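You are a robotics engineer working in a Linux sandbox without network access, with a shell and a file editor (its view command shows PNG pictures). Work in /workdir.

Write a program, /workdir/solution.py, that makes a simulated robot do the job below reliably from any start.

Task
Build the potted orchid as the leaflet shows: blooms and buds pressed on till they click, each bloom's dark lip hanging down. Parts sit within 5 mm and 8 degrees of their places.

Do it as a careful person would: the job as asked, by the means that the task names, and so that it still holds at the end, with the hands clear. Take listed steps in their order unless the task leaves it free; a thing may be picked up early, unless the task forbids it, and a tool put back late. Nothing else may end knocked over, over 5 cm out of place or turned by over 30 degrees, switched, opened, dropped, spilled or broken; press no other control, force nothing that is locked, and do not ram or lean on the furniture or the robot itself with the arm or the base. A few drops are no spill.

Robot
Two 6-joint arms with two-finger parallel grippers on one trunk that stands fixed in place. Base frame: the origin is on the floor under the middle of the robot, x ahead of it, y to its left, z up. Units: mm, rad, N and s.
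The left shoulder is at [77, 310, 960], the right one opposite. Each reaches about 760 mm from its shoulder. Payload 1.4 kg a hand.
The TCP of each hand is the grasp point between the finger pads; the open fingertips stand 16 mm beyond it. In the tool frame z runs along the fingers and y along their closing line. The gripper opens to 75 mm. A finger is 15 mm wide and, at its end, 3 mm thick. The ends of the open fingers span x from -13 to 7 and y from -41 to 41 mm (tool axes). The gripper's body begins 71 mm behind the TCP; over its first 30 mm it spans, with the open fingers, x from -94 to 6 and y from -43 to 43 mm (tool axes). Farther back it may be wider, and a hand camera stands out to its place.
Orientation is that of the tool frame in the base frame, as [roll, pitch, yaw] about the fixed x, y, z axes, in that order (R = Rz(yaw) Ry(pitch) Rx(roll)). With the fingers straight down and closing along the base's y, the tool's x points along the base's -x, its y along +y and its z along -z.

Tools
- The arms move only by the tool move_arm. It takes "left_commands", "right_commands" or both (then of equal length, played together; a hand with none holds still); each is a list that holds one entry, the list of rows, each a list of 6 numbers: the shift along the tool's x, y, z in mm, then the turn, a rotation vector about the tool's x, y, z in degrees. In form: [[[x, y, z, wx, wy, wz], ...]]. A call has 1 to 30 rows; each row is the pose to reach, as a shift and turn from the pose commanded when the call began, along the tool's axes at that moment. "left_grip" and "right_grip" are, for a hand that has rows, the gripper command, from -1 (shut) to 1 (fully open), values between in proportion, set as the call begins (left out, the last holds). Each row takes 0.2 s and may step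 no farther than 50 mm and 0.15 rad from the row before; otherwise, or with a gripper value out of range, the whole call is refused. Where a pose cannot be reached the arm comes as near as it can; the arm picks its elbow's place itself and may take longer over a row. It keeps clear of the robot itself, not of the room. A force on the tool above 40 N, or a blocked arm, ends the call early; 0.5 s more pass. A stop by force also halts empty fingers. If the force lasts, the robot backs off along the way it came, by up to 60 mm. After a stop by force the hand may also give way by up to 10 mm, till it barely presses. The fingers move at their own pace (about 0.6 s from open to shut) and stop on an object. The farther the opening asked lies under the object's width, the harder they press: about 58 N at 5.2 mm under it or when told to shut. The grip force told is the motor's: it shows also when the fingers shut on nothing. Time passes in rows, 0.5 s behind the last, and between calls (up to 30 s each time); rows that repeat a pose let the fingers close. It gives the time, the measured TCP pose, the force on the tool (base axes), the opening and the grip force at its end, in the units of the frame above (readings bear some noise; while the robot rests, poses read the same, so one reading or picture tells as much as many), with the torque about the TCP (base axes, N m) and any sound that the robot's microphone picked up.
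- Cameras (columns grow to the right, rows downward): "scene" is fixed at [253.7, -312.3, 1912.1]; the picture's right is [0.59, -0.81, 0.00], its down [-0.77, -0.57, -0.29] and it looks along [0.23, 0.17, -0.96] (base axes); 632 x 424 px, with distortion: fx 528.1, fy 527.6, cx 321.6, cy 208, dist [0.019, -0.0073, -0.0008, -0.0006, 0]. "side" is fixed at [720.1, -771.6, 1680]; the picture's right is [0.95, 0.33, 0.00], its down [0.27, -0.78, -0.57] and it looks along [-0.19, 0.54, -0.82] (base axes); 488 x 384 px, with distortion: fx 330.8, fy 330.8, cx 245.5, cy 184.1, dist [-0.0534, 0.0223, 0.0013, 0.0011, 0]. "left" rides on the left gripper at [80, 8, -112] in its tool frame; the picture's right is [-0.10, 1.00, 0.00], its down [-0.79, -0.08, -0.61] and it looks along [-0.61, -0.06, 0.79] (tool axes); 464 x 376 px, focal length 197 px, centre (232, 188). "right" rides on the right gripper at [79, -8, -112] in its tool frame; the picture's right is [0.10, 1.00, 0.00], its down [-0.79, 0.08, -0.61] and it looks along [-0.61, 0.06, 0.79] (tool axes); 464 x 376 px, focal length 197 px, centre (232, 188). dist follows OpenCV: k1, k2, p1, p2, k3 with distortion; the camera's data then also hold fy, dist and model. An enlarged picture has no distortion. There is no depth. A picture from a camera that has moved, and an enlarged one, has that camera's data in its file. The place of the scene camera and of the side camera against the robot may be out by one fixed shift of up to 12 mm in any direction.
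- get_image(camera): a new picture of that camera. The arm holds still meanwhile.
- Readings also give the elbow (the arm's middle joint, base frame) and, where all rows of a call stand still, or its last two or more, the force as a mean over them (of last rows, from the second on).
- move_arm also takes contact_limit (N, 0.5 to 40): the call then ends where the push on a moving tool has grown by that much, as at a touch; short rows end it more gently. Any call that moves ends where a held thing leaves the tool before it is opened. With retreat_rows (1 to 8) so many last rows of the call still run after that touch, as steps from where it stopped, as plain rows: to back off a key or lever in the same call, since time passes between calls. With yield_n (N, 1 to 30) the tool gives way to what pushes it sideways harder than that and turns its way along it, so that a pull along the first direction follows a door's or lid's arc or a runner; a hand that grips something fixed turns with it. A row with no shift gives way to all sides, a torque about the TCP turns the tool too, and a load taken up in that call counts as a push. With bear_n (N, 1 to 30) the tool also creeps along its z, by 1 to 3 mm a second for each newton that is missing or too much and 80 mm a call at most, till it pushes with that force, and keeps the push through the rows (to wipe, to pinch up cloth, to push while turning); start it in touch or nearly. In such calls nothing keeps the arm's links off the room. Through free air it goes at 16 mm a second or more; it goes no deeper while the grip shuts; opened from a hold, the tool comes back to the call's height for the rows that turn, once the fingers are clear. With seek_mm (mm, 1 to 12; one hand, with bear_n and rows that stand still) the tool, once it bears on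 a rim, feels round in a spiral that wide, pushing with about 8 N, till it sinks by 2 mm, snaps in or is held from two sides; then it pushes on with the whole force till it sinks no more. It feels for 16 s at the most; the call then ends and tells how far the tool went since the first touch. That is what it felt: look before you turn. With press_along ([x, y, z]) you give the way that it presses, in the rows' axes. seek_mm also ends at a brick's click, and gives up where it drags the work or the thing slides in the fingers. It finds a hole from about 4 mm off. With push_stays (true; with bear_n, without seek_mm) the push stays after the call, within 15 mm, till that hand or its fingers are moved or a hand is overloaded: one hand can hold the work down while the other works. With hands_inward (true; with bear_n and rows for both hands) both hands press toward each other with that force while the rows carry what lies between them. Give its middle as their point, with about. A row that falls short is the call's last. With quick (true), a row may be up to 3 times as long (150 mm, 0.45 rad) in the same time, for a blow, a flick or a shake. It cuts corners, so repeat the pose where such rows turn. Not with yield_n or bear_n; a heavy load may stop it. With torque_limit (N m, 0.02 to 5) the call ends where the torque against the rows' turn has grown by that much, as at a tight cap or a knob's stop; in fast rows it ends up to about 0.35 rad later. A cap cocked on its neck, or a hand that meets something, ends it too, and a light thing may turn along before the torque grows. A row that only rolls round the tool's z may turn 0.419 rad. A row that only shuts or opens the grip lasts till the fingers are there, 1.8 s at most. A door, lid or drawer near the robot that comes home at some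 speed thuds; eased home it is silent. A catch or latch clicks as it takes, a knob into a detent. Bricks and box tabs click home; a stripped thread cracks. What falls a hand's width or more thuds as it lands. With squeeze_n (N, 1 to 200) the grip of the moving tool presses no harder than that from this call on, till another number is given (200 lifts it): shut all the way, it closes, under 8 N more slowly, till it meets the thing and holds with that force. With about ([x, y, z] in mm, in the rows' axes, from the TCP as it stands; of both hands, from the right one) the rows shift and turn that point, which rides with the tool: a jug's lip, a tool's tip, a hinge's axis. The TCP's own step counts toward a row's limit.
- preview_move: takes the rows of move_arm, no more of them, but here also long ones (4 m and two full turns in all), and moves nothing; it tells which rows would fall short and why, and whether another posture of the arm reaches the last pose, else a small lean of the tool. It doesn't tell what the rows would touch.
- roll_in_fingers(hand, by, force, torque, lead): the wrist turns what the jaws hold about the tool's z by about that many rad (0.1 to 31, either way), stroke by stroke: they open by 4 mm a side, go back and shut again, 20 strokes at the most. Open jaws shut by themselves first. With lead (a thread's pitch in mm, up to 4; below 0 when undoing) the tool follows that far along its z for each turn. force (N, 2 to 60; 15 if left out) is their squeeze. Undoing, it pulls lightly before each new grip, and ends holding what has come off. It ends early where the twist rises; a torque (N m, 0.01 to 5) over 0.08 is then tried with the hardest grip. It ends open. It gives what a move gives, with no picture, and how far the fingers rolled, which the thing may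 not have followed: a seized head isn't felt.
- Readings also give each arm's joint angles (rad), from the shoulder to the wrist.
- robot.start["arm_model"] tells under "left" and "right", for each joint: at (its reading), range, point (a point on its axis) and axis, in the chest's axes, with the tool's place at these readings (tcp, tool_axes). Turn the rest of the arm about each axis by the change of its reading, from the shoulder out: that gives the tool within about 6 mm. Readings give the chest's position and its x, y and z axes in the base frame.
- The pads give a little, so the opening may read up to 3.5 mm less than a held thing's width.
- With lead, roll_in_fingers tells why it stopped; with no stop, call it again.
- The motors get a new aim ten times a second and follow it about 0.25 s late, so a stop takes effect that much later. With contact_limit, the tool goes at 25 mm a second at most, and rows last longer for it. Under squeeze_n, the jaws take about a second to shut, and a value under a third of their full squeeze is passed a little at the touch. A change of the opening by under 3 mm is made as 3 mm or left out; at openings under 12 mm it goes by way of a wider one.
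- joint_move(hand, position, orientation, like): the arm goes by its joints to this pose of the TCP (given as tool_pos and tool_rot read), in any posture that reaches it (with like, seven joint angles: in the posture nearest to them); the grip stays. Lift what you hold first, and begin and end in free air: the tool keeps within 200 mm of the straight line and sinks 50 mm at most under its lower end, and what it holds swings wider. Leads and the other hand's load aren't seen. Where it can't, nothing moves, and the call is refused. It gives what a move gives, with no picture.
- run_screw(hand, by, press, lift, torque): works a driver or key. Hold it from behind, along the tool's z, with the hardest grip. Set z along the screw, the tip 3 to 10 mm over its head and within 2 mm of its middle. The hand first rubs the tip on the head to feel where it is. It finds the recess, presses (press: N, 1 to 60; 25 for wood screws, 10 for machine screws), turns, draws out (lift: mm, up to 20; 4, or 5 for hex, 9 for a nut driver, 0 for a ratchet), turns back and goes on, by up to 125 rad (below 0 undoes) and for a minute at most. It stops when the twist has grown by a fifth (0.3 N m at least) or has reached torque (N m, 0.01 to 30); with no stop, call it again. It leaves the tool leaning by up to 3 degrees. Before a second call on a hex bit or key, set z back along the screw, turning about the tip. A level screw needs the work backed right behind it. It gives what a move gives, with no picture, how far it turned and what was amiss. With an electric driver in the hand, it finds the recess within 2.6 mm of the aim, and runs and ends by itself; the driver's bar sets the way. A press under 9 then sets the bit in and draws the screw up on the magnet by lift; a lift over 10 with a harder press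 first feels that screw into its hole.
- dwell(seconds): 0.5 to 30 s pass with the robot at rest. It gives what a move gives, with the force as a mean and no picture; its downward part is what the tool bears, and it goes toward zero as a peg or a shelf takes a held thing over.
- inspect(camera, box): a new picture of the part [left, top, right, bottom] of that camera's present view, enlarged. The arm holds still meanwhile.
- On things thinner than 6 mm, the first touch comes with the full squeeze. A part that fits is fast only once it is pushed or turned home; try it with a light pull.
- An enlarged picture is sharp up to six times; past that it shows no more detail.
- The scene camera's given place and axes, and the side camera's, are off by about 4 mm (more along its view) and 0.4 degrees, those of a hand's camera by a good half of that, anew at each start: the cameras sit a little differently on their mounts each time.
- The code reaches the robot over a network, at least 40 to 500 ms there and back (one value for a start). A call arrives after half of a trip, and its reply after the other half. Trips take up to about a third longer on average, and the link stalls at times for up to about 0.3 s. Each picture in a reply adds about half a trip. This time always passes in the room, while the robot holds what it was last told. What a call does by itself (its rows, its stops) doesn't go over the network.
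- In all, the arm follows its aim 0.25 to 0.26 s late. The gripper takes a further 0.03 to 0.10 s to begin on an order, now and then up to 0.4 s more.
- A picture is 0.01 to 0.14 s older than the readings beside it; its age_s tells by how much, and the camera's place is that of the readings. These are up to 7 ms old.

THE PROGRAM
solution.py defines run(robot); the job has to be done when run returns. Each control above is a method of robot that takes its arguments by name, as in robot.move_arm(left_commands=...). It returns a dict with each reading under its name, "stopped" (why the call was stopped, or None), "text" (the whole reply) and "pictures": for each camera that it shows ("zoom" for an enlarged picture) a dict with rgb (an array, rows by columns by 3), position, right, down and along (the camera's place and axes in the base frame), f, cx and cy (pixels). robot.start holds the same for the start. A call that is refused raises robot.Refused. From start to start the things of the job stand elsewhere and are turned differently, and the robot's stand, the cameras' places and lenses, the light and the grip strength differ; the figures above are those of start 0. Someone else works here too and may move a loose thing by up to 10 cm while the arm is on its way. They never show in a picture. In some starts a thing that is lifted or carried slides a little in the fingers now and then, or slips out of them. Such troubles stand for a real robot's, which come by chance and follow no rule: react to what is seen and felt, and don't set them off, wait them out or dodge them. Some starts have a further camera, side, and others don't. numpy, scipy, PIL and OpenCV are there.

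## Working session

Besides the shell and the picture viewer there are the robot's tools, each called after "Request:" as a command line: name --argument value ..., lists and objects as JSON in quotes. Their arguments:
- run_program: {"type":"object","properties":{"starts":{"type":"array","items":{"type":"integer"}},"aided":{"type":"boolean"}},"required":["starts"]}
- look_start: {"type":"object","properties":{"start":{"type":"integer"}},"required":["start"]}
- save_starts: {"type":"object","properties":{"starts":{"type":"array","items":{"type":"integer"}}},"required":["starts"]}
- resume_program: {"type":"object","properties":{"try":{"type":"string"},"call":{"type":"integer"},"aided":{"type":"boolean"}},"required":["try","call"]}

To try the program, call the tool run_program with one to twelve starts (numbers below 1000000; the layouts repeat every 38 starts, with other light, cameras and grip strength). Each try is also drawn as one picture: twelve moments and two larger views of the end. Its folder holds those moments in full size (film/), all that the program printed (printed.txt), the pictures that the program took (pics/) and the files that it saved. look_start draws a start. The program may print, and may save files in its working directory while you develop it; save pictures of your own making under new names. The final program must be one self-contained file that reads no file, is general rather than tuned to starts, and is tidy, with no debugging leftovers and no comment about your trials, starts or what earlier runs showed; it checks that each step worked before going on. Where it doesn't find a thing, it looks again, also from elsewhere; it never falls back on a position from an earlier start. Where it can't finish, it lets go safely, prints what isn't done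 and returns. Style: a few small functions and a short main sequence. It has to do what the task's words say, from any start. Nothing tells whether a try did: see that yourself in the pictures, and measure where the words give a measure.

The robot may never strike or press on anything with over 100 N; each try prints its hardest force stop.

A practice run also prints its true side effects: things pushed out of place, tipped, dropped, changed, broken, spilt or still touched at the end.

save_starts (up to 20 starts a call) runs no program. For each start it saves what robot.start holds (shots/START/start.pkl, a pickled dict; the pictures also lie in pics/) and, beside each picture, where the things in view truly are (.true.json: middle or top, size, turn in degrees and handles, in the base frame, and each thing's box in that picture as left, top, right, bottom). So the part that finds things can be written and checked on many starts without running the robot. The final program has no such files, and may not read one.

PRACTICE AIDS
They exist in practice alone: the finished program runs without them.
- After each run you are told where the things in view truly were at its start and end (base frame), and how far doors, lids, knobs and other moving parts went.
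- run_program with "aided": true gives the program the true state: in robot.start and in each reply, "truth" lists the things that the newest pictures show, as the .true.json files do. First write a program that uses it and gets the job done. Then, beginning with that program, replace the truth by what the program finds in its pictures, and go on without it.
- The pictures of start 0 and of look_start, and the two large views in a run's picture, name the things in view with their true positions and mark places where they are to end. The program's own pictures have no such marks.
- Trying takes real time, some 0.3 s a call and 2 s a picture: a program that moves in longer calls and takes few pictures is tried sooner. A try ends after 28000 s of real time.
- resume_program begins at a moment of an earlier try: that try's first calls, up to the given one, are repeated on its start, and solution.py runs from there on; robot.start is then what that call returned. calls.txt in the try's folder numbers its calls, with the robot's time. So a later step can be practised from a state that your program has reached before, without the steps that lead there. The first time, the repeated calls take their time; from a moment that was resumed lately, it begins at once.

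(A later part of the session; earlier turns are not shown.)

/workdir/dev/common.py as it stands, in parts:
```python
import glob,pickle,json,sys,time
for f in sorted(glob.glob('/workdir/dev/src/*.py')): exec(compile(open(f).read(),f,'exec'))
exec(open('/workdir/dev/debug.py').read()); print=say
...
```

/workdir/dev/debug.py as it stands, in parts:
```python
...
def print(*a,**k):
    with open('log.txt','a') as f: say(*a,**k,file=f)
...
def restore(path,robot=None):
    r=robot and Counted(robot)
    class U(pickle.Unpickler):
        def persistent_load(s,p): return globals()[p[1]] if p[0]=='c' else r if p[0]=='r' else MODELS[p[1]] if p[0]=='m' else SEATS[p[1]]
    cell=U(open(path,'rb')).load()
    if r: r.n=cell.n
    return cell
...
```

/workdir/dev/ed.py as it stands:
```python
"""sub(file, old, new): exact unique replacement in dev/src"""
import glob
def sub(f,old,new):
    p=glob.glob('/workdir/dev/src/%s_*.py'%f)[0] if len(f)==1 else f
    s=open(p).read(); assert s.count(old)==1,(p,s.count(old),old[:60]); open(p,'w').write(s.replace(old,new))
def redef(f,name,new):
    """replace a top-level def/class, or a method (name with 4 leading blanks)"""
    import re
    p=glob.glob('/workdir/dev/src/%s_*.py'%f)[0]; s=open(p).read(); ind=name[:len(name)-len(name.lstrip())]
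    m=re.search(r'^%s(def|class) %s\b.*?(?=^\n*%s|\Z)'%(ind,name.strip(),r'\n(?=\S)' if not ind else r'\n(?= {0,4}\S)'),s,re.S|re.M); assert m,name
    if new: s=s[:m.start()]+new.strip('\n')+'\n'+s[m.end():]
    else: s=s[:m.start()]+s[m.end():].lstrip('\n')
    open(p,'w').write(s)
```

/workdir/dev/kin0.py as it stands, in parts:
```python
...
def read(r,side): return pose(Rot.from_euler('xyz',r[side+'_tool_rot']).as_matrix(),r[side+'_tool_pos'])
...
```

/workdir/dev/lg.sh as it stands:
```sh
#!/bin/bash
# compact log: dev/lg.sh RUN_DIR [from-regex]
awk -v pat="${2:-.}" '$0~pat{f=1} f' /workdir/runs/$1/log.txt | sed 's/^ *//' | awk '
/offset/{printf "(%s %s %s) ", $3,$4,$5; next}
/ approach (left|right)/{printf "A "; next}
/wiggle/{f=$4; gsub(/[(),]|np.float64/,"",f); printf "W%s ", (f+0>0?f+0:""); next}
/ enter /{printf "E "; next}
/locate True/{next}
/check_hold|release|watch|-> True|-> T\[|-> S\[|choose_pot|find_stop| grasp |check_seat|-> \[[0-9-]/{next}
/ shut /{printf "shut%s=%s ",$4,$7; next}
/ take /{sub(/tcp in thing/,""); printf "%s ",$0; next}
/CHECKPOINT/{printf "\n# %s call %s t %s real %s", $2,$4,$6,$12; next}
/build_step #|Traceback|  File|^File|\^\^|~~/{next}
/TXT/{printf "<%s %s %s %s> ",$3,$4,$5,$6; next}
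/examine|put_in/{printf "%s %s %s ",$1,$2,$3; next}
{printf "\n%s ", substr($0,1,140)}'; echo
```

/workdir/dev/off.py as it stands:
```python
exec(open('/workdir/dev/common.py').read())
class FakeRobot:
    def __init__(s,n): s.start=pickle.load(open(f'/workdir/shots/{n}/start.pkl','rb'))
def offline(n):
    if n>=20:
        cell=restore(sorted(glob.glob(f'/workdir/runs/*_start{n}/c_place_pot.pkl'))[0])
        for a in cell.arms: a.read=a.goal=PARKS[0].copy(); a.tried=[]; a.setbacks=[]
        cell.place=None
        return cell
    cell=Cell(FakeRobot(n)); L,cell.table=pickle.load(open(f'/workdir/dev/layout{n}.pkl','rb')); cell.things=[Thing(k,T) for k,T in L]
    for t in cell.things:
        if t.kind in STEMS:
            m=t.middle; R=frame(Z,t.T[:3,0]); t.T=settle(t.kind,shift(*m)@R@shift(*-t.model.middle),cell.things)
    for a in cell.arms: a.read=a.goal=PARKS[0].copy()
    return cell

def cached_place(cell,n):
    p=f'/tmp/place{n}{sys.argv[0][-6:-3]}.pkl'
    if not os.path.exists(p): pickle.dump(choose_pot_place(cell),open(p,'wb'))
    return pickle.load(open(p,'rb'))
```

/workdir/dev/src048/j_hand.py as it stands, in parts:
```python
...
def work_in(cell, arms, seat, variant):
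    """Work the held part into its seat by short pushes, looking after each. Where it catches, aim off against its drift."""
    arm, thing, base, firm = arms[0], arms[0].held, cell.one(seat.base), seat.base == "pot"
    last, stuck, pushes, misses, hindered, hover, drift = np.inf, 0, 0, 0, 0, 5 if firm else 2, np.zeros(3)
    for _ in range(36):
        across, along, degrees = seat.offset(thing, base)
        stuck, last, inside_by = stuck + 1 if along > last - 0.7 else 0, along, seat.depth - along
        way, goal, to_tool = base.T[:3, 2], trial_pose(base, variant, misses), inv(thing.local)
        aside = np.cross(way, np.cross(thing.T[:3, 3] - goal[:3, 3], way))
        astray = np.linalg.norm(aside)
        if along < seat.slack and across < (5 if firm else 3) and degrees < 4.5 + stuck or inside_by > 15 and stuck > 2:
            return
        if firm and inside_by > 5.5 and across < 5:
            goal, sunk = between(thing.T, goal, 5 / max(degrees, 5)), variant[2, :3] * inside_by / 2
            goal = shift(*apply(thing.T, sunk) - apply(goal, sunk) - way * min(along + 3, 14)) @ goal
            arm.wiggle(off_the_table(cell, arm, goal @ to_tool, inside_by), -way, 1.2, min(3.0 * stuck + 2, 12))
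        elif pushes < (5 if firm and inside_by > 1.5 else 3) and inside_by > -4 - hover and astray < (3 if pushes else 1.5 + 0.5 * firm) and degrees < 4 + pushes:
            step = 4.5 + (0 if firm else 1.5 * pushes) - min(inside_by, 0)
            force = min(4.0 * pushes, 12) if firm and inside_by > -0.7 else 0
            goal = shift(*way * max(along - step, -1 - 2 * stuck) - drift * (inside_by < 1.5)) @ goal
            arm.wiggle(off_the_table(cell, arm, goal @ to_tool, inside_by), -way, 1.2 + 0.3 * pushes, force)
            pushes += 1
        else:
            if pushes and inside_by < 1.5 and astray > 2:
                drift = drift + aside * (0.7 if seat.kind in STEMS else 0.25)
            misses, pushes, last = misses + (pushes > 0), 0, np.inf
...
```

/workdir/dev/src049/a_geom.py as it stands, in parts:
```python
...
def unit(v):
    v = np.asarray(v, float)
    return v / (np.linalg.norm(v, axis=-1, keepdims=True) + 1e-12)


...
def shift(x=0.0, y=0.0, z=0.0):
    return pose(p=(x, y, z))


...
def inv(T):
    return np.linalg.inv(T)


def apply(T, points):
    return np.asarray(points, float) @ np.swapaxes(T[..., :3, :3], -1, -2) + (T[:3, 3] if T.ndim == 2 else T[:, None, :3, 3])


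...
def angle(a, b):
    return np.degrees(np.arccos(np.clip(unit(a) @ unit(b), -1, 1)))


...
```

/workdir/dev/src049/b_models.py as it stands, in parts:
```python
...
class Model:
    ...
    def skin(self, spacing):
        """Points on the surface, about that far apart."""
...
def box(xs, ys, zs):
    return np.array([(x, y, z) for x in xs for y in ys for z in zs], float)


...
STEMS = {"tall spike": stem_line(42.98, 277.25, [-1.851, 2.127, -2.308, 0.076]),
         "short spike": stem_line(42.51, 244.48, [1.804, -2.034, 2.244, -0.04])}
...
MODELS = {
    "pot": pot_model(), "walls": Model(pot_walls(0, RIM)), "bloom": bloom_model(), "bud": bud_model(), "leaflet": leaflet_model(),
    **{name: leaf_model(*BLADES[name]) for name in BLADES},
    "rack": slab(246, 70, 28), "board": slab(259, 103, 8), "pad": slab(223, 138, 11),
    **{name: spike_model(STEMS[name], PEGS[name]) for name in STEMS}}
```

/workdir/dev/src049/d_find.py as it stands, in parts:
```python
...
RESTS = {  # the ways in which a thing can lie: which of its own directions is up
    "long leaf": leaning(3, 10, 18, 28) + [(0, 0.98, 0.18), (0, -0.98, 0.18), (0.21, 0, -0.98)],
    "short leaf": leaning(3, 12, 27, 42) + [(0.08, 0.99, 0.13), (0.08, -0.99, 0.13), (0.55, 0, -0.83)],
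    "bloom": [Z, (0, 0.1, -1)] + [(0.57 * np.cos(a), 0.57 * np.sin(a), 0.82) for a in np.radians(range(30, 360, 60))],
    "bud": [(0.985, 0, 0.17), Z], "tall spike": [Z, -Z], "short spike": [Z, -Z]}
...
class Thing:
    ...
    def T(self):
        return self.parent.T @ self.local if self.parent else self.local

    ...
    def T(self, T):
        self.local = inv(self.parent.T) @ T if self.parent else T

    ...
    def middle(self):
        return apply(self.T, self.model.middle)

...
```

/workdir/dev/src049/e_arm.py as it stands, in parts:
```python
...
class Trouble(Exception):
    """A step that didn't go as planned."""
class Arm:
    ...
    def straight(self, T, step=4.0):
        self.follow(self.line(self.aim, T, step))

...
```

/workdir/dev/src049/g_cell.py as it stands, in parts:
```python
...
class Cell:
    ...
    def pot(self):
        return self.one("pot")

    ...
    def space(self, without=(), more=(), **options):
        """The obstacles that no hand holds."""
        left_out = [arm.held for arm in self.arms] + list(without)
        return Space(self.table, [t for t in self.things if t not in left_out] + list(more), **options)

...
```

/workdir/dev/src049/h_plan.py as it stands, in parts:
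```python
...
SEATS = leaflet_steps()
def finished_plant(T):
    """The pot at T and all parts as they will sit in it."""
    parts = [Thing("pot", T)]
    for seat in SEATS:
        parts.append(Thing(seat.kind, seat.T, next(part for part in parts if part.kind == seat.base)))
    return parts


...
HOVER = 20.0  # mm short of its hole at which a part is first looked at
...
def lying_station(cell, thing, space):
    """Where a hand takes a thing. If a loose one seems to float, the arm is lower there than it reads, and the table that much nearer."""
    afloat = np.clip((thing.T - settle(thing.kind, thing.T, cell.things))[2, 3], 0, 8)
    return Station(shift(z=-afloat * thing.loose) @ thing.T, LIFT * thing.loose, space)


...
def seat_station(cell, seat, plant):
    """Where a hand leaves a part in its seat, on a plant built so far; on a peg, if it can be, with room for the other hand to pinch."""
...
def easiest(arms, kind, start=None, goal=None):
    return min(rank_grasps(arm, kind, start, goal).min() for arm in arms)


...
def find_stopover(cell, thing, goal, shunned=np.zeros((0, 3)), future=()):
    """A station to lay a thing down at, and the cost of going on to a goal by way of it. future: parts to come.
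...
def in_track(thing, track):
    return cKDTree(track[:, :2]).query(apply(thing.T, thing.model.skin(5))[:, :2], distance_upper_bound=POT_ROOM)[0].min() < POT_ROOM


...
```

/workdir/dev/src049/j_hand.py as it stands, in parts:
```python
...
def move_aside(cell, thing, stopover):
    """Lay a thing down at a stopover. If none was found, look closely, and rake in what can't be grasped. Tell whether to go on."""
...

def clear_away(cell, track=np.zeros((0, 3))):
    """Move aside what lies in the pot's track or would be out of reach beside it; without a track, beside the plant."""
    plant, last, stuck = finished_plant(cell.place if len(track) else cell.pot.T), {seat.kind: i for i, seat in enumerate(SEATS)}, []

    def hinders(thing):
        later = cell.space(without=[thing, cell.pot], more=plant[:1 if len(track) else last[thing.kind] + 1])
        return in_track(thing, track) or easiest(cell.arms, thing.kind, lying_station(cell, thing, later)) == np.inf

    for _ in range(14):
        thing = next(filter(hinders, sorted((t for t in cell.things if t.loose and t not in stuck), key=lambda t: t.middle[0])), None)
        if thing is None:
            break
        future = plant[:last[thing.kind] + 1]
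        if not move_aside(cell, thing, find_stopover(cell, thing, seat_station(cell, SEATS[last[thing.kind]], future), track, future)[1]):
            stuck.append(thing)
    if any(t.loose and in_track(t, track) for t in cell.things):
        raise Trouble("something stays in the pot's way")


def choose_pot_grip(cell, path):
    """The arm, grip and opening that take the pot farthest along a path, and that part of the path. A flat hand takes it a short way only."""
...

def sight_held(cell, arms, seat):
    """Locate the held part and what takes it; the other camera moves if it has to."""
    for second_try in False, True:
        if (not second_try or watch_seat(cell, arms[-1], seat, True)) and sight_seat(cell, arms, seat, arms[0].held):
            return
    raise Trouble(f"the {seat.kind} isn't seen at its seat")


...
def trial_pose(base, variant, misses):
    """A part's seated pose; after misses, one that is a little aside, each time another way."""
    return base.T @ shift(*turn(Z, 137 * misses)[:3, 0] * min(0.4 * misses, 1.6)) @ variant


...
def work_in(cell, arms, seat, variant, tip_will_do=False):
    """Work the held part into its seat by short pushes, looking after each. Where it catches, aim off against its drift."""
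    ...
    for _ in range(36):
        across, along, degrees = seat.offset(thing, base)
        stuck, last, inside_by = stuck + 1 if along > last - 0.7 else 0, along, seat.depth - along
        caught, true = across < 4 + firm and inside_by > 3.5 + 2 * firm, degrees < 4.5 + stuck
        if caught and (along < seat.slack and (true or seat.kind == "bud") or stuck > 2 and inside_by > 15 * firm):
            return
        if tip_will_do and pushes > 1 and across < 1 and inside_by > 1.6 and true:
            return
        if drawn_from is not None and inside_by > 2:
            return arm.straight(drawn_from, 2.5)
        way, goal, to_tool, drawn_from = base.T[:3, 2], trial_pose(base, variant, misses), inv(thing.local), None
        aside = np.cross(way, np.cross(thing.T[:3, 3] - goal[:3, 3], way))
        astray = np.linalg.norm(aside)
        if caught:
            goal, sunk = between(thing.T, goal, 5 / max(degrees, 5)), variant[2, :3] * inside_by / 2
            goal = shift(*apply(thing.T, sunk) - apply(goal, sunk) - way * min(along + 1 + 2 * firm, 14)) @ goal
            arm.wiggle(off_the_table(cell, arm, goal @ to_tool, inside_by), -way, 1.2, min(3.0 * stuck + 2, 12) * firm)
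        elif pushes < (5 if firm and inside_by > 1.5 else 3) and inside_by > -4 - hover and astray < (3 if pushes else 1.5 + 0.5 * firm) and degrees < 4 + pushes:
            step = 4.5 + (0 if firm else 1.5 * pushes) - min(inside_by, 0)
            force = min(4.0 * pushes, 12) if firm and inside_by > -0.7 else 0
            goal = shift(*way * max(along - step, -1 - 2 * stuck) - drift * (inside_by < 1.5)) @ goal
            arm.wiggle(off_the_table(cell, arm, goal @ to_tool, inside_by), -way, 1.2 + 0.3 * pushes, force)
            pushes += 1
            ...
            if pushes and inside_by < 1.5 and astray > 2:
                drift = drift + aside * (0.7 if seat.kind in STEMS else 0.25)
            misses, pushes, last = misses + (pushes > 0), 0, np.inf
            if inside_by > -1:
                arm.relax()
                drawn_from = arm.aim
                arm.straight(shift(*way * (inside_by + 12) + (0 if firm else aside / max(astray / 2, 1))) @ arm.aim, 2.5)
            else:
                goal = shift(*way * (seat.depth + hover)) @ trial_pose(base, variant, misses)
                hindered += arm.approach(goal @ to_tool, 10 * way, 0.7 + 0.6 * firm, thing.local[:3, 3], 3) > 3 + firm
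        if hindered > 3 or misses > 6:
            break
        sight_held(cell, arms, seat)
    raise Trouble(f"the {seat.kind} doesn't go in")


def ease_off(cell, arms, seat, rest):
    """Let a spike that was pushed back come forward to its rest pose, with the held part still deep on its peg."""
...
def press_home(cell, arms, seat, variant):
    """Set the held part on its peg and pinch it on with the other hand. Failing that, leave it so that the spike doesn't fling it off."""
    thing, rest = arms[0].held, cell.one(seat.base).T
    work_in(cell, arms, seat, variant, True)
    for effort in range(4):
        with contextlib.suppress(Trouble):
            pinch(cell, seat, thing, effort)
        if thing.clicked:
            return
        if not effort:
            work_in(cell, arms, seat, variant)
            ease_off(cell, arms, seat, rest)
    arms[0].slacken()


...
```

```bash
cd /workdir && sed -n '/^class Arm/,$p' dev/src/e_arm.py; sed -n '/def estimates/,/^    def [a-z]*(self/p' dev/src/g_cell.py | head -40
```

```text
class Arm:
    """One arm with its camera. Its poses and joint angles are the true ones, as far as they are calibrated."""

    def __init__(self, robot, side):
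        self.robot, self.side = robot, side
        self.kin, self.nominal = Kinematics(robot.start, side), Kinematics(robot.start, side)
        self.offsets, self.backlash = np.zeros(6), 0.0
        self.trim, self.way = np.zeros(6), np.zeros(6)
        self.held, self.heard, self.adrift, self.setbacks, self.tried = None, "", False, [], []
        self.update(robot.start)
        self.goal, self.command = self.read, self.nominal.forward(self.read)
        self.mount = self.given_mount = inv(self.command) @ camera_of(robot.start["pictures"][side])

    def update(self, reply):
        self.angles = list(reply[self.side + "_joint angles"])
        T = self.nominal.forward(np.array(self.angles)[Kinematics.JOINTS])
        self.read = self.nominal.inverse(pose(T[:3, :3], reply[self.side + "_tool_pos"]))[0][0]
        self.width, self.pressed = reply[self.side + "_width"], np.linalg.norm(reply[self.side + "_contact_force"]) > PRESSED
        self.heard += "".join(line for line in reply["text"].splitlines() if "heard" in line)

    @property
    def q(self):
        return self.read + self.offsets + self.backlash * self.way * np.eye(6)[0]

    @property
    def T(self):
        return self.kin.forward(self.q)

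    @property
    def aim(self):
        return self.kin.forward(self.goal + self.offsets)

    @property
    def eye(self):
        return self.T @ self.mount

    @property
    def load(self):
        return self.held and thing_balls(self.held.model, self.held.local)

    def joints(self, T):
        qs, margin = self.kin.inverse(T)
        if margin.min() < 0.005:
            raise Trouble(f"a place is beyond the {self.side} arm's reach")
        return qs if T.ndim == 3 else qs[0]

    def balls(self, qs, width=None, load=None):
        """Balls (n, k, 4) that hold the hand, the links and a load (balls in the tool frame)."""
        T, p, axes = self.kin.chain(qs)
        elbow = 0.82 * p[:, 2] + 0.18 * p[:, 3] + 0.2 * np.cross(p[:, 3] - p[:, 2], axes[:, 2])
        spans = ((p[:, 1], p[:, 2], (0.6, 0.8, 1)), (elbow, elbow + 28 * axes[:, 2], (-1, 1)), (elbow, p[:, 3], (0.2, 0.4, 0.6, 0.8, 1)),
                 (p[:, 3], p[:, 4], (0.5, 1)), (p[:, 4], p[:, 4] + 18 * axes[:, 4], (1,)))
        links = np.stack([np.c_[a + (b - a) * share, np.full(len(T), LINK)] for a, b, shares in spans for share in shares], 1)
        hand = carry(T, hand_balls(self.width if width is None else width))
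        return np.concatenate([hand, links] + ([] if load is None else [carry(T, load)]), 1)

    def send(self, poses, **options):
        """Command poses, in as many rows and calls as that takes."""
        rows = []
        for T in poses:
            last = rows[-1] if rows else self.command
            n = int(max(np.array(gap(last, T)) / (46, 8))) + 1
            rows += [between(last, T, (i + 1) / n) for i in range(n)]
        for chunk in np.array_split(np.array(rows), -(-len(rows) // 30)):
            steps = [(twist(inv(self.command) @ T) * np.repeat([1, 180 / np.pi], 3)).tolist() for T in chunk]
            reply = self.robot.move_arm(**{self.side + "_commands": [steps]}, **options)
            self.update(reply)
            self.command = chunk[-1]
            if reply["stopped"] or "out of reach" in reply["text"]:
                self.reset()
                raise Trouble(f"the {self.side} arm fell short: {reply['stopped'] or 'out of reach'}")

    def reset(self):
        """After a move that fell short, make the measured pose the commanded one."""
        self.goal, self.command, self.way, self.adrift = self.read, self.nominal.forward(self.read), np.zeros(6), True
        position, orientation = self.command[:3, 3].tolist(), Rotation.from_matrix(self.command[:3, :3]).as_euler("xyz").tolist()
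        with contextlib.suppress(self.robot.Refused):
            self.update(self.robot.joint_move(hand=self.side, position=position, orientation=orientation, like=self.angles))
            self.adrift = False

    def bearing(self, qs):
        """The torques (N m) that the arm's own weight puts on its joints."""
        T, p, axes = self.kin.chain(qs)
        masses = (1.2, (p[:, 1] + p[:, 2]) / 2, 1), (1.0, (p[:, 2] + p[:, 3]) / 2, 2), (0.6, p[:, 4], 3), (0.8, T[:, :3, 3] - 130 * T[:, :3, 2], 5)
        return sum(0.0098 * kg * np.sum(np.cross(at[:, None] - p, -Z) * axes, 2) * (np.arange(6) <= last) for kg, at, last in masses)

    def follow(self, path, learn=0.0, ahead=0.0):
        """Drive through joint angles, aiming past each by what friction holds back and by ahead; learn from where the arm ends."""
        if self.adrift:
            self.reset()
        aims, torques = [], self.bearing(path)
        plays, sags = PLAY[0] + PLAY[1] * np.abs(torques), SAG[0] + SAG[1] * torques + self.trim
        for q, play, sag, more in zip(path - self.offsets, plays, sags, np.broadcast_to(ahead, path.shape)):
            way = np.where(np.abs(q - self.goal) > 2e-4, np.sign(q - self.goal), self.way)
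            if not aims and (way != self.way).any():
                aims.append(self.goal + sag + play * way)
            self.way, self.goal = way, q
            aims.append(q + more + sag + play * way - self.backlash * way * np.eye(6)[0])
        self.send(self.nominal.chain(aims + aims[-1:])[0])
        self.trim = np.clip(self.trim + learn * (path[-1] - self.q), -0.04, 0.04)

    def line(self, A, B, step):
        """Joint angles that lead straight from one pose to another."""
        n = int(max(np.array(gap(A, B)) / (step, step / 2))) + 1
        return self.joints(np.array([between(A, B, (i + 1) / n) for i in range(n)]))

    def straight(self, T, step=4.0):
        self.follow(self.line(self.aim, T, step))

    def enter(self, T, way):
        """Go straight to a pose. If the tool falls short along the way there, press on, unless it has met something."""
        self.straight(T, 3.5)
        for _ in range(2):
            short = (T[:3, 3] - self.T[:3, 3]) @ way
            if short > 1.3 and not self.pressed:
                self.straight(shift(*way * min(short, 4)) @ self.aim)
        if self.pressed:
            self.relax()

    def back_off(self, mm):
        """Draw back along the fingers, as far as the joints allow."""
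        qs, margin = self.kin.inverse(self.aim @ np.array([shift(z=-back) for back in np.linspace(0, mm, 7)]))
        self.follow(qs[:np.r_[margin[1:] > 0.005, False].argmin() + 1])

    def approach(self, T, back, tolerance, point, tries=4):
        """Come to a pose from a short way back, again and again until a point of the tool is that near across the way. Return the miss."""
        start, way = shift(*back) @ T, unit(back)
        path = self.line(start, T, 3.0)
        short = path[-1] - self.joints(start)
        path = path - np.outer(np.linspace(1, 0, len(path)), np.sign(short) * np.maximum(0.012 - np.abs(short), 0))
        for attempt in range(tries):
            self.follow(np.r_[self.line(self.aim, self.kin.forward(path[0]), 8.0), path], 0.7 if attempt < 2 else 0.4)
            miss = apply(self.T, point) - apply(T, point)
            miss = np.linalg.norm(miss - way * (miss @ way) * 0.7)
            if miss < tolerance:
                break
        return miss

    def relax(self):
        """Stop pressing, and stay where the tool is."""
        self.goal, self.way = self.read, np.zeros(6)
        self.follow(self.q[None])

    def wiggle(self, T, way, radius, force=0.0):
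        """Go to a pose while the wrist circles, which frees a held part that catches on the edge of its hole.

        A force is built up meanwhile, with which the part's origin presses on along that way; the circles grow with it.
        """
        i, (_, points, axes) = np.arange(1, 19), self.kin.chain(self.q)
        slopes = np.cross(axes[0], self.held.T[:3, 3] - points[0])
        levers = np.maximum(np.linalg.norm(np.cross(slopes[3:5], way), axis=1), 110)
        pushed = force * np.minimum(i / 8, 1)
        circle = (radius + 0.6 * pushed) * np.minimum(np.minimum(i, i[-1] - i) / 2.5, 1) * np.exp(2j * np.pi * i / 9)
        path = np.linspace(self.goal + self.offsets, self.joints(T), len(i) + 1)[1:]
        path[:, 3:5] += np.c_[circle.real, circle.imag] / levers
        self.follow(path, ahead=np.outer(pushed, slopes @ way / STIFFNESS))
        if force:
            self.relax()

    def grip(self, width, force=200):
        """Open or shut the fingers, pressing no harder than that."""
        options = {self.side + "_grip": float(np.clip(2 * width / FULL_WIDTH - 1, -1, 1)), "squeeze_n": force}
        self.send([self.command], **options)
        for _ in range(6):
            before = self.width
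            if width and abs(before - width) < 1.5:
                return
            self.send([self.command])
            if abs(self.width - before) < 0.3:
                return

    def slacken(self):
        """Keep hold, but as lightly as the fingers can."""
        for force in 4, 1:
            self.send([self.command] * 3, **{self.side + "_grip": -1, "squeeze_n": force})

    def take(self, thing):
        self.held = thing
        thing.attach(self)

    def let_go(self, opening, parent=None):
        self.held.attach(parent)
        self.held = None
        self.grip(opening)
    def estimates(self, things, views, poses=None):
        """First guesses of the poses of things; how far off each may be depends on what holds it."""
        found = []
        for thing, T in zip(things, poses or [thing.T for thing in things]):
            base, middle = found[0] if found and thing.parent is things[0] else None, thing.model.middle
            if base:
                prior = leeway(thing.local, (0.8, 0.8, 3), (3, 3, 6))
            elif thing.kind == "pot":
                T = upright(T, 7)
                prior = leeway(T, (3, 3, 2), (0.1, 0.1, 2), SOIL * Z)
            elif isinstance(thing.parent, Arm):
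                prior = leeway(thing.local, (3, 2, 3), (3, 6, 3), apply(inv(thing.local), 9 * Z))
            elif thing.kind in STEMS and thing.parent:
                prior = leeway(T, 2.5, (1, 1, 4), STEMS[thing.kind][0])
            else:
                prior = leeway(T, 6, 7, middle)
            found.append(Estimate(thing.model, T, prior, [self.masked(view, thing) for view in views], base))
        return found

    def survey(self):
```

```bash
cd /workdir && dev/lg.sh 049_start35 | cut -c1-900 | tail -42 | head -30
```

```text
[1580|3657] move_aside bloom@[637  52 750] [1580|3657] examine left 
[1585|3683] TROUBLE no hand gets hold of a bloom 
build_step: no hand gets hold of a bloom 
[1585|3683] free_hands 
[1587|3693] search 
[1596|3693] -> [inf] cpu 2.4 
[1596|3693] move_aside bloom@[637  52 750] [1596|3693] examine left 
[1601|3719] TROUBLE no hand gets hold of a bloom 
build_step: no hand gets hold of a bloom 
[1601|3719] free_hands 
[1603|3728] search 
[1612|3728] -> [inf] cpu 2.5 
[1612|3728] move_aside bloom@[637  52 750] [1612|3728] examine left 
[1617|3754] TROUBLE no hand gets hold of a bloom 
build_step: no hand gets hold of a bloom 
[1617|3754] free_hands 
[1619|3764] search 
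[1628|3764] -> [inf] cpu 2.5 
[1628|3764] move_aside bloom@[637  52 750] [1628|3764] examine left 
[1633|3790] TROUBLE no hand gets hold of a bloom 
build_step: no hand gets hold of a bloom 
[1633|3790] free_hands 
[1635|3799] search 
[1644|3799] -> [inf] cpu 2.6 
[1644|3799] move_aside bloom@[637  52 750] [1644|3799] examine left 
[1649|3825] TROUBLE no hand gets hold of a bloom 
build_step: no hand gets hold of a bloom 
[1649|3825] free_hands 
[1651|3834] search 
[1660|3834] -> [inf] cpu 2.8 
```

```bash
cd /workdir && dev/lg.sh 049_start35 | cut -c1-1100 | awk '/^# 11 /{f=1} /^# 13 /{f=0} f' | head -50; sed -n '/    def survey/,$p' dev/src/g_cell.py | head -30
```

```text
    def survey(self):
        """Look over the table with the scene camera, and add what isn't known yet, but not where close looks have twice found nothing."""
        height, width = self.lenses["scene"]["rgb"].shape[:2]
        boxes = [[round(k) for k in (i * width / 3, j * height / 3, (i + 1) * width / 3, (j + 1) * height / 3)] for j in range(3) for i in range(3)]
        view = View(mosaic([self.robot.inspect(camera="scene", box=b)["pictures"]["zoom"] for b in boxes]), self.whites["scene"], self.scene)
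        for arm in self.arms:
            view.cover_balls(arm.balls(arm.q)[0] + [0, 0, 0, 8])
        if self.table is None:
            self.table, self.things = find_table(view), [find_leaflet(view)]
        for one, other in itertools.combinations(self.missed, 2):
            if np.linalg.norm(one.middle - other.middle) < 15:
                view.hide(one.model, one.T, 3 * view.scale(one.middle))
        if any("leaf" in seat.kind for seat in self.seated) and (moved := find_plant(view, self.shapes(self.pot), self.pot.T)) is not None:
            self.pot.T = moved
            for seat, part in self.seated.items():
                part.local = seat.T.copy()
        find_things(view, self.things, self.table)
        for pot in self.all("pot"):
            if pot.T[0, 0] < 0:
                pot.T = pot.T @ turn(Z, 180)

    def viewpoints(self, arm, point, ahead, space, room=ROOM):
        """Joint angles from which an arm has a point at that place in its tool frame, and the lines of sight."""
        poses = shift(*point) @ DOWNWARD @ shift(*-np.asarray(ahead, float))
        qs, margin = arm.kin.inverse(poses)
        poses, qs = poses[margin > 0.1], qs[margin > 0.1]
        eyes = (poses @ arm.mount)[:, :3, 3]
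        free = (space.room(arm, poses, arm.width, arm.load, room) >= room) & past_robot(eyes, point)
        return qs[free], unit(point - eyes[free])
```

```bash
cd /workdir && dev/lg.sh 049_start35 | cut -c1-1300 | grep -n "^#" | cut -c1-60; dev/lg.sh 049_start35 | cut -c1-1300 | grep -A14 "^# .* call 6[89][0-9]\|^# .* call 70[0-9]" | head -40
```

```text
2:# c_prepare call 0 t 0 real 0
4:# c_calibrate call 11 t 10 real 28
6:# c_place_pot call 60 t 165 real 163
16:# c_clear_away call 127 t 371 real 482
18:# c_build_step00 call 127 t 371 real 489[127|371] examine
20:# c_build_step01 call 163 t 444 real 570
27:# c_build_step02 call 242 t 603 real 757[242|603] examine
29:# c_build_step03 call 280 t 681 real 851
34:# c_build_step04 call 361 t 849 real 1064[361|848] examin
36:# c_build_step05 call 425 t 972 real 1235[425|972] examin
40:# c_build_step06 call 472 t 1077 real 1377[472|1077] exam
44:# c_build_step07 call 514 t 1184 real 1518[514|1184] exam
48:# c_build_step08 call 561 t 1297 real 1658[561|1297] exam
52:# c_build_step09 call 607 t 1406 real 1794[607|1406] exam
56:# c_build_step10 call 650 t 1513 real 1938[650|1513] exam
60:# c_build_step11 call 699 t 1633 real 2102[699|1633] exam
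91:# c_build_step12 call 983 t 2212 real 2997[983|2212] exam
93:# c_build_step13 call 1042 t 2332 real 3153
101:# c_build_step14 call 1111 t 2514 real 3371[1111|2513] e
112:# c_build_step15 call 1189 t 2695 real 3574[1189|2695] e
116:# c_build_step16 call 1242 t 2832 real 3731[1242|2831] e
120:# c_build_step17 call 1297 t 2988 real 3931
167:# c_build_step18 call 1416 t 3276 real 4210[1416|3276] e
181:# c_review call 1520 t 3500 real 4526
186:# c_build_step17b call 1564 t 3623 real 4638
233:# c_withdrawb call 1681 t 3896 real 4915
# c_build_step11 call 699 t 1633 real 2102[699|1633] examine left A E shut25=14.4 [709|1663] take left bud  [ 9.5  1.  17.7] z [-0.95  0.   -0.31] y [0. 1. 0.] tilt 8 
[709|1663] lift left [714|1680] put_in left (6.3 24.3 0.9deg) A (7.5 12.4 25.6deg) A (9.3 11.4 26.0deg) A (6.3 5.8 1.1deg) (6.2 5.6 6.3deg) 
[735|1719] pinch #11 bud bud@[454 127 983] 0 (3.7 -8.6 6.3deg) 
[738|1729] locate False tall spike 0.43 [-1.4  2.4  0.5 -1.4 -6.   1.1] bud 0.19 [  5.4   3.  -22.5  -0.8   6.1   1.2] A E shut34=32.4 shut45=32.4 shut58=32.4 
[750|1756] -> [right] cpu 3.0 (3.7 -8.6 6.3deg) 
[750|1756] ease_off [left,right] #11 bud T[460. -51. 780.] (3.7 -8.6 6.3deg) 
[750|1756] pinch #11 bud bud@[454 127 983] 1 (3.7 -8.6 6.3deg) A E shut34=35.6 shut45=33.6 shut58=33.6 
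[767|1791] -> [right] cpu 1.4 
[767|1791] pinch #11 bud bud@[454 127 983] 2 (3.7 -8.6 6.3deg) 
[770|1797] locate False tall spike 0.25 [-0.2  0.1 -0.4 -3.  -7.  -0.2] bud 0.44 [-0.5  1.2 -7.1 -2.  -0.7 -0.3] A E shut34=22.4 shut45=20.0 shut58=20.0 
[784|1826] -> [right] cpu 1.4 
[784|1826] pinch #11 bud bud@[454 127 983] 3 (3.7 -8.6 6.3deg) 
[787|1832] locate False tall spike 0.06 [-0.2  0.3 -0.3 -0.1 -2.2  0.1] bud 0.45 [ 0.9  0.1 -6.8 -0.8  2.1  0.1] A E shut34=25.6 shut45=25.2 shut58=25.2 
[799|1855] -> [right] cpu 1.3 <heard: thud  > 
[805|1862] locate False tall spike 0.22 [ 0.  0. -0.  0.  0.  0.] bud 0.20 [ 0.  0. -0.  0. -0.  0.] 
```

```bash
cd /workdir && cat > /tmp/e1.py <<'EOF'
import sys; sys.path.insert(0,'/workdir/dev')
from ed import *
redef('j','clear_away','''def clear_away(cell, track=np.zeros((0, 3))):
    """Move aside what lies in the pot's track, behind its place or out of reach beside it; without a track, beside the plant."""
    plant, last, stuck = finished_plant(cell.place if len(track) else cell.pot.T), {seat.kind: i for i, seat in enumerate(SEATS)}, []
    lee = apply(plant[0].T, box(range(60, 300, 15), range(-165, 170, 15), [0]))

    def hinders(thing):
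        spaces = cell.space(without=[thing]), cell.space(without=[thing, cell.pot], more=plant[:1 if len(track) else last[thing.kind] + 1])
        now, later = (easiest(cell.arms, thing.kind, lying_station(cell, thing, space)) for space in spaces)
        return in_track(thing, track) or later == np.inf or thing.kind not in STEMS and in_track(thing, lee) and later > now - 0.3

    for _ in range(16):
        thing = next(filter(hinders, sorted((t for t in cell.things if t.loose and t not in stuck), key=lambda t: t.middle[0])), None)
        if thing is None:
            break
        future, shunned = plant[:last[thing.kind] + 1], track if thing.kind in STEMS else np.r_[track, lee]
        if not move_aside(cell, thing, find_stopover(cell, thing, seat_station(cell, SEATS[last[thing.kind]], future), shunned, future)[1]):
            stuck.append(thing)
    if any(t.loose and in_track(t, track) for t in cell.things):
        raise Trouble("something stays in the pot's way")
''')
sub('j','''        if drawn_from is not None and inside_by > 2:
            return arm.straight(drawn_from, 2.5)
        way, goal, to_tool, drawn_from = base.T[:3, 2], trial_pose(base, variant, misses), inv(thing.local), None
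        aside = np.cross(way, np.cross(thing.T[:3, 3] - goal[:3, 3], way))
        astray = np.linalg.norm(aside)
        if caught:
''','''        way, goal, to_tool = base.T[:3, 2], trial_pose(base, variant, misses), inv(thing.local)
        aside = np.cross(way, np.cross(thing.T[:3, 3] - goal[:3, 3], way))
        astray, clung_at, drawn_from = np.linalg.norm(aside), drawn_from if inside_by > 2 else None, None
        if clung_at is not None:
            arm.straight(clung_at, 2.5)
            if across < 4.5 + firm or hindered > 1:
                return sight_held(cell, arms, seat)
            arm.straight(shift(*8 * aside / astray - 8 * hindered * arm.T[:3, 2]) @ arm.aim, 2.5)
            hindered += 1
        elif caught:
''')
sub('j','''                goal = shift(*way * (seat.depth + hover)) @ trial_pose(base, variant, misses)
''','''                goal = shift(*way * (seat.depth + (hover if degrees < 10 else HOVER))) @ trial_pose(base, variant, misses)
''')
sub('j','''        if not effort:
            work_in(cell, arms, seat, variant)
            ease_off(cell, arms, seat, rest)
''','''        sight_held(cell, arms, seat)
        work_in(cell, arms, seat, variant)
        ease_off(cell, arms, seat, rest)
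''')
EOF
python /tmp/e1.py; cat dev/common.py | head -60; dev/lg.sh 048_start32 | grep -B1 -A3 "pinch #1[18]" | cut -c1-700 | head -30
```

```text
import glob,pickle,json,sys,time
for f in sorted(glob.glob('/workdir/dev/src/*.py')): exec(compile(open(f).read(),f,'exec'))
exec(open('/workdir/dev/debug.py').read()); print=say
from PIL import Image
np.set_printoptions(precision=2,suppress=True,linewidth=200)
def loadpic(path):
    p=json.load(open(path[:-4]+'.json')); p['rgb']=np.array(Image.open(path).convert('RGB')); return p
def draw(view,model,T,img=None,col=(255,255,0),up=1):
    if img is None: img=np.clip(view.rgb*170,0,255).astype(np.uint8).copy(); img=cv2.resize(img,None,fx=up,fy=up,interpolation=cv2.INTER_CUBIC)
    a,n,c=outline(view,model,T,3)
    if len(a):
      for p in view.project(apply(T,a)):
        x,y=np.round((p+.5)*up-.5).astype(int)
        if 0<=x<img.shape[1] and 0<=y<img.shape[0]: img[y,x]=col
    return img
def sheet(imgs,out,cols=4,scale=1):
    if scale!=1: imgs=[cv2.resize(i,None,fx=scale,fy=scale,interpolation=cv2.INTER_AREA) for i in imgs]
    h=max(i.shape[0] for i in imgs);w=max(i.shape[1] for i in imgs); rows=(len(imgs)+cols-1)//cols
    M=np.zeros((h*rows,w*cols,3),np.uint8)
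    for k,i in enumerate(imgs): M[(k//cols)*h:(k//cols)*h+i.shape[0],(k%cols)*w:(k%cols)*w+i.shape[1]]=i
    Image.fromarray(M).save(out)
def label(img,t):
    cv2.putText(img,str(t),(3,14),cv2.FONT_HERSHEY_SIMPLEX,0.5,(255,255,0),1); return img
def greywhite(rgb):
    x=rgb.reshape(-1,3).astype(float); s=x.sum(1); k=(s>np.percentile(s,50))&((x.max(1)-x.min(1))<0.25*x.max(1))
    return np.median(x[k],0) if k.sum()>50 else np.full(3,130.)
def bundle(make,params,obs,sig,rounds=(6,4,3,3),spreads=None,verbose=True):
    """obs: list of dict(views=[...],T=pose,spread=info,prior=pose). Refines shape params and the poses."""
    params=np.array(params,float); p0=params.copy(); n=len(params)
    for reach in rounds:
        cache={}
        def shape(arg):
            if arg not in cache:
                mk=make if arg is None else lambda p:make(p,arg)
                m=mk(params); cache[arg]=m,np.stack([(mk(params+np.eye(n)[k]*1e-3).vertices-m.vertices)/1e-3 for k in range(n)],-1)
            return cache[arg]
        H=np.diag(np.asarray(sig,float)**-2.0*np.ones(n)); g=H@(p0-params); R=[]
        for o in obs:
            m,dV=shape(o.get('arg'))
            o['T'],o['share'],_=fit(m,o['T'],o['views'],o['spread'],(reach,reach),o.get('prior'))
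            T=o['T']; A=np.zeros((6+n,6+n)); A[:6,:6]=o['spread']; bb=np.zeros(6+n)
            if o.get('prior') is not None: bb[:6]=o['spread']@twist(inv(T)@o['prior'])
            for view in o['views']:
                a,b,t,normal,colour=outline(view,m,T,3.0)
                if len(a)<8: continue
                local=m.vertices[a]+(m.vertices[b]-m.vertices[a])*t[:,None]
                miss,clear=find_edges(view,view.project(apply(T,local)),normal,colour,reach)
                M=inv(view.camera)@T; c=apply(M,local)
                slope=(np.c_[normal,-np.sum(normal*c[:,:2],1)/c[:,2]]*(view.f/c[:,2:]))@M[:3,:3]
                d=dV[a]+(dV[b]-dV[a])*t[:,None,None]
                Jm=np.c_[slope,np.cross(local,slope),np.einsum('nc,nck->nk',slope,d)]
                w=(clear>0.3)/(1+(miss/max(reach/2.5,1))**2)**2*0.25
                A+=Jm.T@(Jm*w[:,None]); bb+=Jm.T@(miss*w); R.append(np.abs(miss[clear>0.3]))
            S=A[6:,:6]@np.linalg.inv(A[:6,:6]); H+=A[6:,6:]-S@A[:6,6:]; g+=bb[6:]-S@bb[:6]
        params+=np.linalg.solve(H,g)
        if verbose: print('reach',reach,'median miss px',np.median(np.concatenate(R)).round(3),'share',np.mean([o['share'] for o in obs]).round(3))
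    return params,np.sqrt(np.diag(np.linalg.inv(H)))
def run_pics(run):
    """call number -> path of the zoom picture"""
    calls=[int(l.split()[0]) for l in open(f'/workdir/runs/{run}/calls.txt') if l.split()[-1]=='inspect']
[920|2412] lift right [924|2426] put_in right (1.3 27.2 1.9deg) A (0.7 10.6 0.9deg) W (1.9 4.2 0.5deg) W (1.7 0.6 0.8deg) 
[937|2454] pinch #11 bud bud@[528 128 987] 0 A E <heard: snap  > shut34=32.8 
[948|2488] -> [left] cpu 1.4 (3.3 5.9 2.0deg) 
# c_build_step12 call 952 t 2494 real 2758[952|2493] examine right A E shut45=8.0 [963|2533] take right short spike  [ 78.9 141.7  10.6] z [-0.22  0.78 -0.58] y [-0.96 -0.27  0.  ] tilt 54 
[963|2533] lift right 
--
[1761|4641] lift right [1764|4651] put_in right (2.0 31.4 0.4deg) A (2.1 11.9 0.2deg) A (0.7 11.7 0.4deg) W (0.3 1.9 0.4deg) 
[1781|4687] pinch #18 bud bud@[ 373 -249  967] 0 A E <heard: snap  > shut34=42.8 
[1792|4716] -> [left] cpu 1.6 (0.2 0.3 1.9deg) 
# c_withdrawb call 1796 t 4722 real 5439
[1796|4722] free_hands 
```

```bash
cd /workdir && for r in runs/04[5-9]_start*; do dev/lg.sh $(basename $r) | grep -c "ease_off" | xargs echo $(basename $r); done | xargs; dev/lg.sh 049_start36 | cut -c1-420 | awk '/c_build_step03 /{f=1} f' | head -24
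```

```text
045_start24 0 045_start58 0 045_start59 1 045_start61 1 046_start25 0 046_start26 0 046_start27 0 046_start28 0 047_start28 2 047_start63 1 047_start64 2 047_start65 2 048_start29 1 048_start30 0 048_start31 1 048_start32 0 049_start33 0 049_start34 0 049_start35 2 049_start36 1
# c_build_step03 call 303 t 650 real 820
[303|650] move_aside short leaf@[657 -50 749] S[ 478. -416.  742.] [303|650] examine right A E shut35=0.0 
[315|685] TROUBLE the fingers missed a short leaf 
build_step: the fingers missed a short leaf 
[315|685] free_hands 
[319|701] search 
[339|713] move_aside short leaf@[644  12 749] S[ 434. -236.  742.] [339|713] examine right 
[344|731] locate False short leaf 0.05 [-0. -0.  0.  0.  0. -0.] 
[344|731] find_stray short leaf [] 
[344|731] TROUBLE a short leaf isn't where it was 
build_step: a short leaf isn't where it was 
[344|731] free_hands 
[347|743] search 
[367|755] move_aside short leaf@[644  12 749] S[ 478. -378.  742.] [367|755] examine right 
[372|783] locate False short leaf 0.04 [-0.  0.  0. -0. -0.  0.] 
[372|783] find_stray short leaf [] 
[372|783] TROUBLE a short leaf isn't where it was 
build_step: a short leaf isn't where it was 
[372|783] free_hands 
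[375|795] search 
[395|807] sweep short leaf 
[397|814] -> [inf] cpu 2.7 
[397|814] move_aside short leaf@[638  13 771] [397|814] examine left 
[401|828] TROUBLE no hand gets hold of a short leaf 
```

```bash
cd /workdir && export OMP_NUM_THREADS=1 OPENBLAS_NUM_THREADS=1; grep -n "def restore" -A12 dev/common.py dev/*.py | head -30; grep -n "class Replay" -A22 dev/common.py; ls runs/049_start36/*.pkl | head -40 | xargs -n1 basename | xargs; (timeout 500 python dev/f11.py 35 > /tmp/f11_35.txt 2>&1 &) 
```

```text
dev/debug.py:36:def restore(path,robot=None):
dev/debug.py-37-    r=robot and Counted(robot)
dev/debug.py-38-    class U(pickle.Unpickler):
dev/debug.py-39-        def persistent_load(s,p): return globals()[p[1]] if p[0]=='c' else r if p[0]=='r' else MODELS[p[1]] if p[0]=='m' else SEATS[p[1]]
dev/debug.py-40-    cell=U(open(path,'rb')).load()
dev/debug.py-41-    if r: r.n=cell.n
dev/debug.py-42-    return cell
dev/debug.py-43-def overlay(estimates,j):
dev/debug.py-44-    view=estimates[0].views[j]; img=np.clip(view.rgb*150,0,255).astype(np.uint8).copy()
dev/debug.py-45-    for e,col in zip(estimates,((255,255,0),(0,255,255),(255,0,0))):
dev/debug.py-46-        a,n,c=outline(e.views[j],e.model,e.T,4)
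dev/debug.py-47-        for x,y in np.round(e.views[j].project(apply(e.T,a))).astype(int):
dev/debug.py-48-            if 0<=x<img.shape[1] and 0<=y<img.shape[0]: img[y,x]=col
63:class Replay:
64-    """the recorded locate calls of one step"""
65-    def __init__(s,run,k):
66-        s.run=run; s.cell=restore(f'/workdir/runs/{run}/c_build_step{max(k,0):02d}.pkl'); s.pics=run_pics(run)
67-        p=f'/workdir/runs/{run}/states{k:02d}.pkl'
68-        s.states=pickle.load(open(p,'rb')) if os.path.exists(p) else [x for x in pickle.load(open(f'/workdir/runs/{run}/states.pkl','rb')) if k<0 or x['seat']==k]
69-        s.cell.robot=s; s.cell.missed=[]
70-        for a in s.cell.arms: a.__dict__.update({k:v for k,v in dict(drift=np.eye(4)).items() if k not in a.__dict__})
71-    def inspect(s,camera,box): return dict(pictures=dict(zoom=loadpic(s.pics[s.call])))
72-    def set_things(s,st):
73-        c=s.cell; c.things=[Thing(k,T.copy()) for k,T,_,_ in st['things']]
74-        for a in c.arms: a.held=None
75-        for t,(k,T,up,cl) in zip(c.things,st['things']):
76-            t.clicked=cl
77-            if isinstance(up,str): t.parent=c.arms[SIDES.index(up)]; t.parent.held=t
78-            elif up is not None: t.parent=c.things[up]
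79-        c.seated={SEATS[a]:c.things[b] for a,b in st['seated'].items()}
80-    def set_arms(s,qs):
81-        for a,(read,way,width) in zip(s.cell.arms,qs): a.read,a.way,a.width=read,way,width
82-    def views(s,st):
83-        out=[]
84-        for call,side,doubt,qs in st['views']:
85-            s.set_arms(qs); s.call=call; arm=s.cell.arms[SIDES.index(side)]
c_build_step00.pkl c_build_step01.pkl c_build_step02.pkl c_build_step03.pkl c_build_step03b.pkl c_build_step04.pkl c_build_step05.pkl c_build_step06.pkl c_build_step07.pkl c_build_step08.pkl c_build_step09.pkl c_build_step10.pkl c_build_step11.pkl c_build_step12.pkl c_build_step13.pkl c_build_step13b.pkl c_build_step14.pkl c_build_step15.pkl c_build_step16.pkl c_build_step17.pkl c_build_step18.pkl c_calibrate.pkl c_clear_away.pkl c_place_pot.pkl c_prepare.pkl c_review.pkl c_withdrawb.pkl states.pkl trace.pkl
```

```bash
cd /workdir && export OMP_NUM_THREADS=1 OPENBLAS_NUM_THREADS=1; cat > dev/f51.py <<'EOF'
exec(open('/workdir/dev/common.py').read())
from scipy.spatial import ConvexHull
cell=restore('runs/049_start36/c_build_step04.pkl')
for t in cell.things:
    if t.loose and 'leaf' in t.kind: print(t.kind,t.middle,t.T[2,:3], t.skin[:,2].min())
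# stable rests of the hull
for kind in 'short leaf','long leaf':
    m=MODELS[kind]; V=m.vertices; h=ConvexHull(V)
    # centre of mass from pieces
    vol=[];c=[]
    for piece,col in m.pieces:
        try: hh=ConvexHull(V[piece]); vol.append(hh.volume); c.append(V[piece][hh.vertices].mean(0))
        except Exception: pass
    com=np.average(c,0,vol); print(kind,'com',com)
    # roll from random ups
    rng=np.random.default_rng(0); ends=[]
    H=V[h.vertices]-com
    for i in range(300):
        up=unit(rng.normal(size=3))
        for it in range(1500):
            d=H@up; k=d.argmin(); g=-(H[k]-up*d[k])   # gradient of com height
            up=unit(up-g/np.linalg.norm(g)*0.01*(1-it/1550))
        ends.append(up)
    ends=np.array(ends); left=np.ones(len(ends),bool)
    while left.any():
        e=ends[left][0]; near=left&(ends@e>0.99); left&=~near
        print(ends[near].mean(0).round(2),near.sum(),'nearest rest',round(min(angle(e,u) for u in RESTS[kind])))
EOF
python dev/f51.py; cat /tmp/f11_35.txt
```

```text
short leaf [645.37  11.53 769.6 ] [ 0.23 -0.01 -0.97] 741.7470651381723
short leaf com [20.24  0.   32.22]
[-0.2  -0.89  0.4 ] 2 nearest rest 25
[ 0.08 -0.99  0.13] 105 nearest rest 0
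[0.08 0.99 0.13] 109 nearest rest 1
[ 0.49 -0.   -0.87] 58 nearest rest 4
[-0.44 -0.    0.9 ] 12 nearest rest 1
[-0.19  0.9   0.38] 2 nearest rest 19
[ 1.  0. -0.] 9 nearest rest 56
[-0.08 -0.96  0.26] 2 nearest rest 10
[-0.04  0.97  0.22] 1 nearest rest 9
long leaf com [38.81  0.   37.62]
[-0.13 -0.89  0.44] 3 nearest rest 21
[ 0.03 -0.98  0.21] 100 nearest rest 4
[0.04 0.98 0.19] 100 nearest rest 4
[ 0.21 -0.   -0.98] 79 nearest rest 1
[-0.31 -0.3   0.9 ] 1 nearest rest 18
[-0.31  0.    0.95] 11 nearest rest 0
[-0.12  0.9   0.42] 3 nearest rest 17
[-0.09 -0.93  0.37] 1 nearest rest 12
[-0.25 -0.67  0.7 ] 1 nearest rest 38
[-0.05  0.95  0.31] 1 nearest rest 8
```

```bash
cd /workdir && export OMP_NUM_THREADS=1 OPENBLAS_NUM_THREADS=1; for r in runs/04[3-9]_start*; do dev/lg.sh $(basename $r) | grep -o "shut35=[0-9.]*"; done | cut -d= -f2 | awk '{b=($1<2)?"0":($1<8)?"<8":($1<18)?"<18":"wide"; n[b]++} END{for(k in n) print k,n[k]}'; cat /tmp/f11_35.txt; cat dev/off.py | head -40
```

```text
<18 115
wide 19
0 1
<8 13
exec(open('/workdir/dev/common.py').read())
class FakeRobot:
    def __init__(s,n): s.start=pickle.load(open(f'/workdir/shots/{n}/start.pkl','rb'))
def offline(n):
    if n>=20:
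        cell=restore(sorted(glob.glob(f'/workdir/runs/*_start{n}/c_place_pot.pkl'))[0])
        for a in cell.arms: a.read=a.goal=PARKS[0].copy(); a.tried=[]; a.setbacks=[]
        cell.place=None
        return cell
    cell=Cell(FakeRobot(n)); L,cell.table=pickle.load(open(f'/workdir/dev/layout{n}.pkl','rb')); cell.things=[Thing(k,T) for k,T in L]
    for t in cell.things:
        if t.kind in STEMS:
            m=t.middle; R=frame(Z,t.T[:3,0]); t.T=settle(t.kind,shift(*m)@R@shift(*-t.model.middle),cell.things)
    for a in cell.arms: a.read=a.goal=PARKS[0].copy()
    return cell

def cached_place(cell,n):
    p=f'/tmp/place{n}{sys.argv[0][-6:-3]}.pkl'
    if not os.path.exists(p): pickle.dump(choose_pot_place(cell),open(p,'wb'))
    return pickle.load(open(p,'rb'))
```

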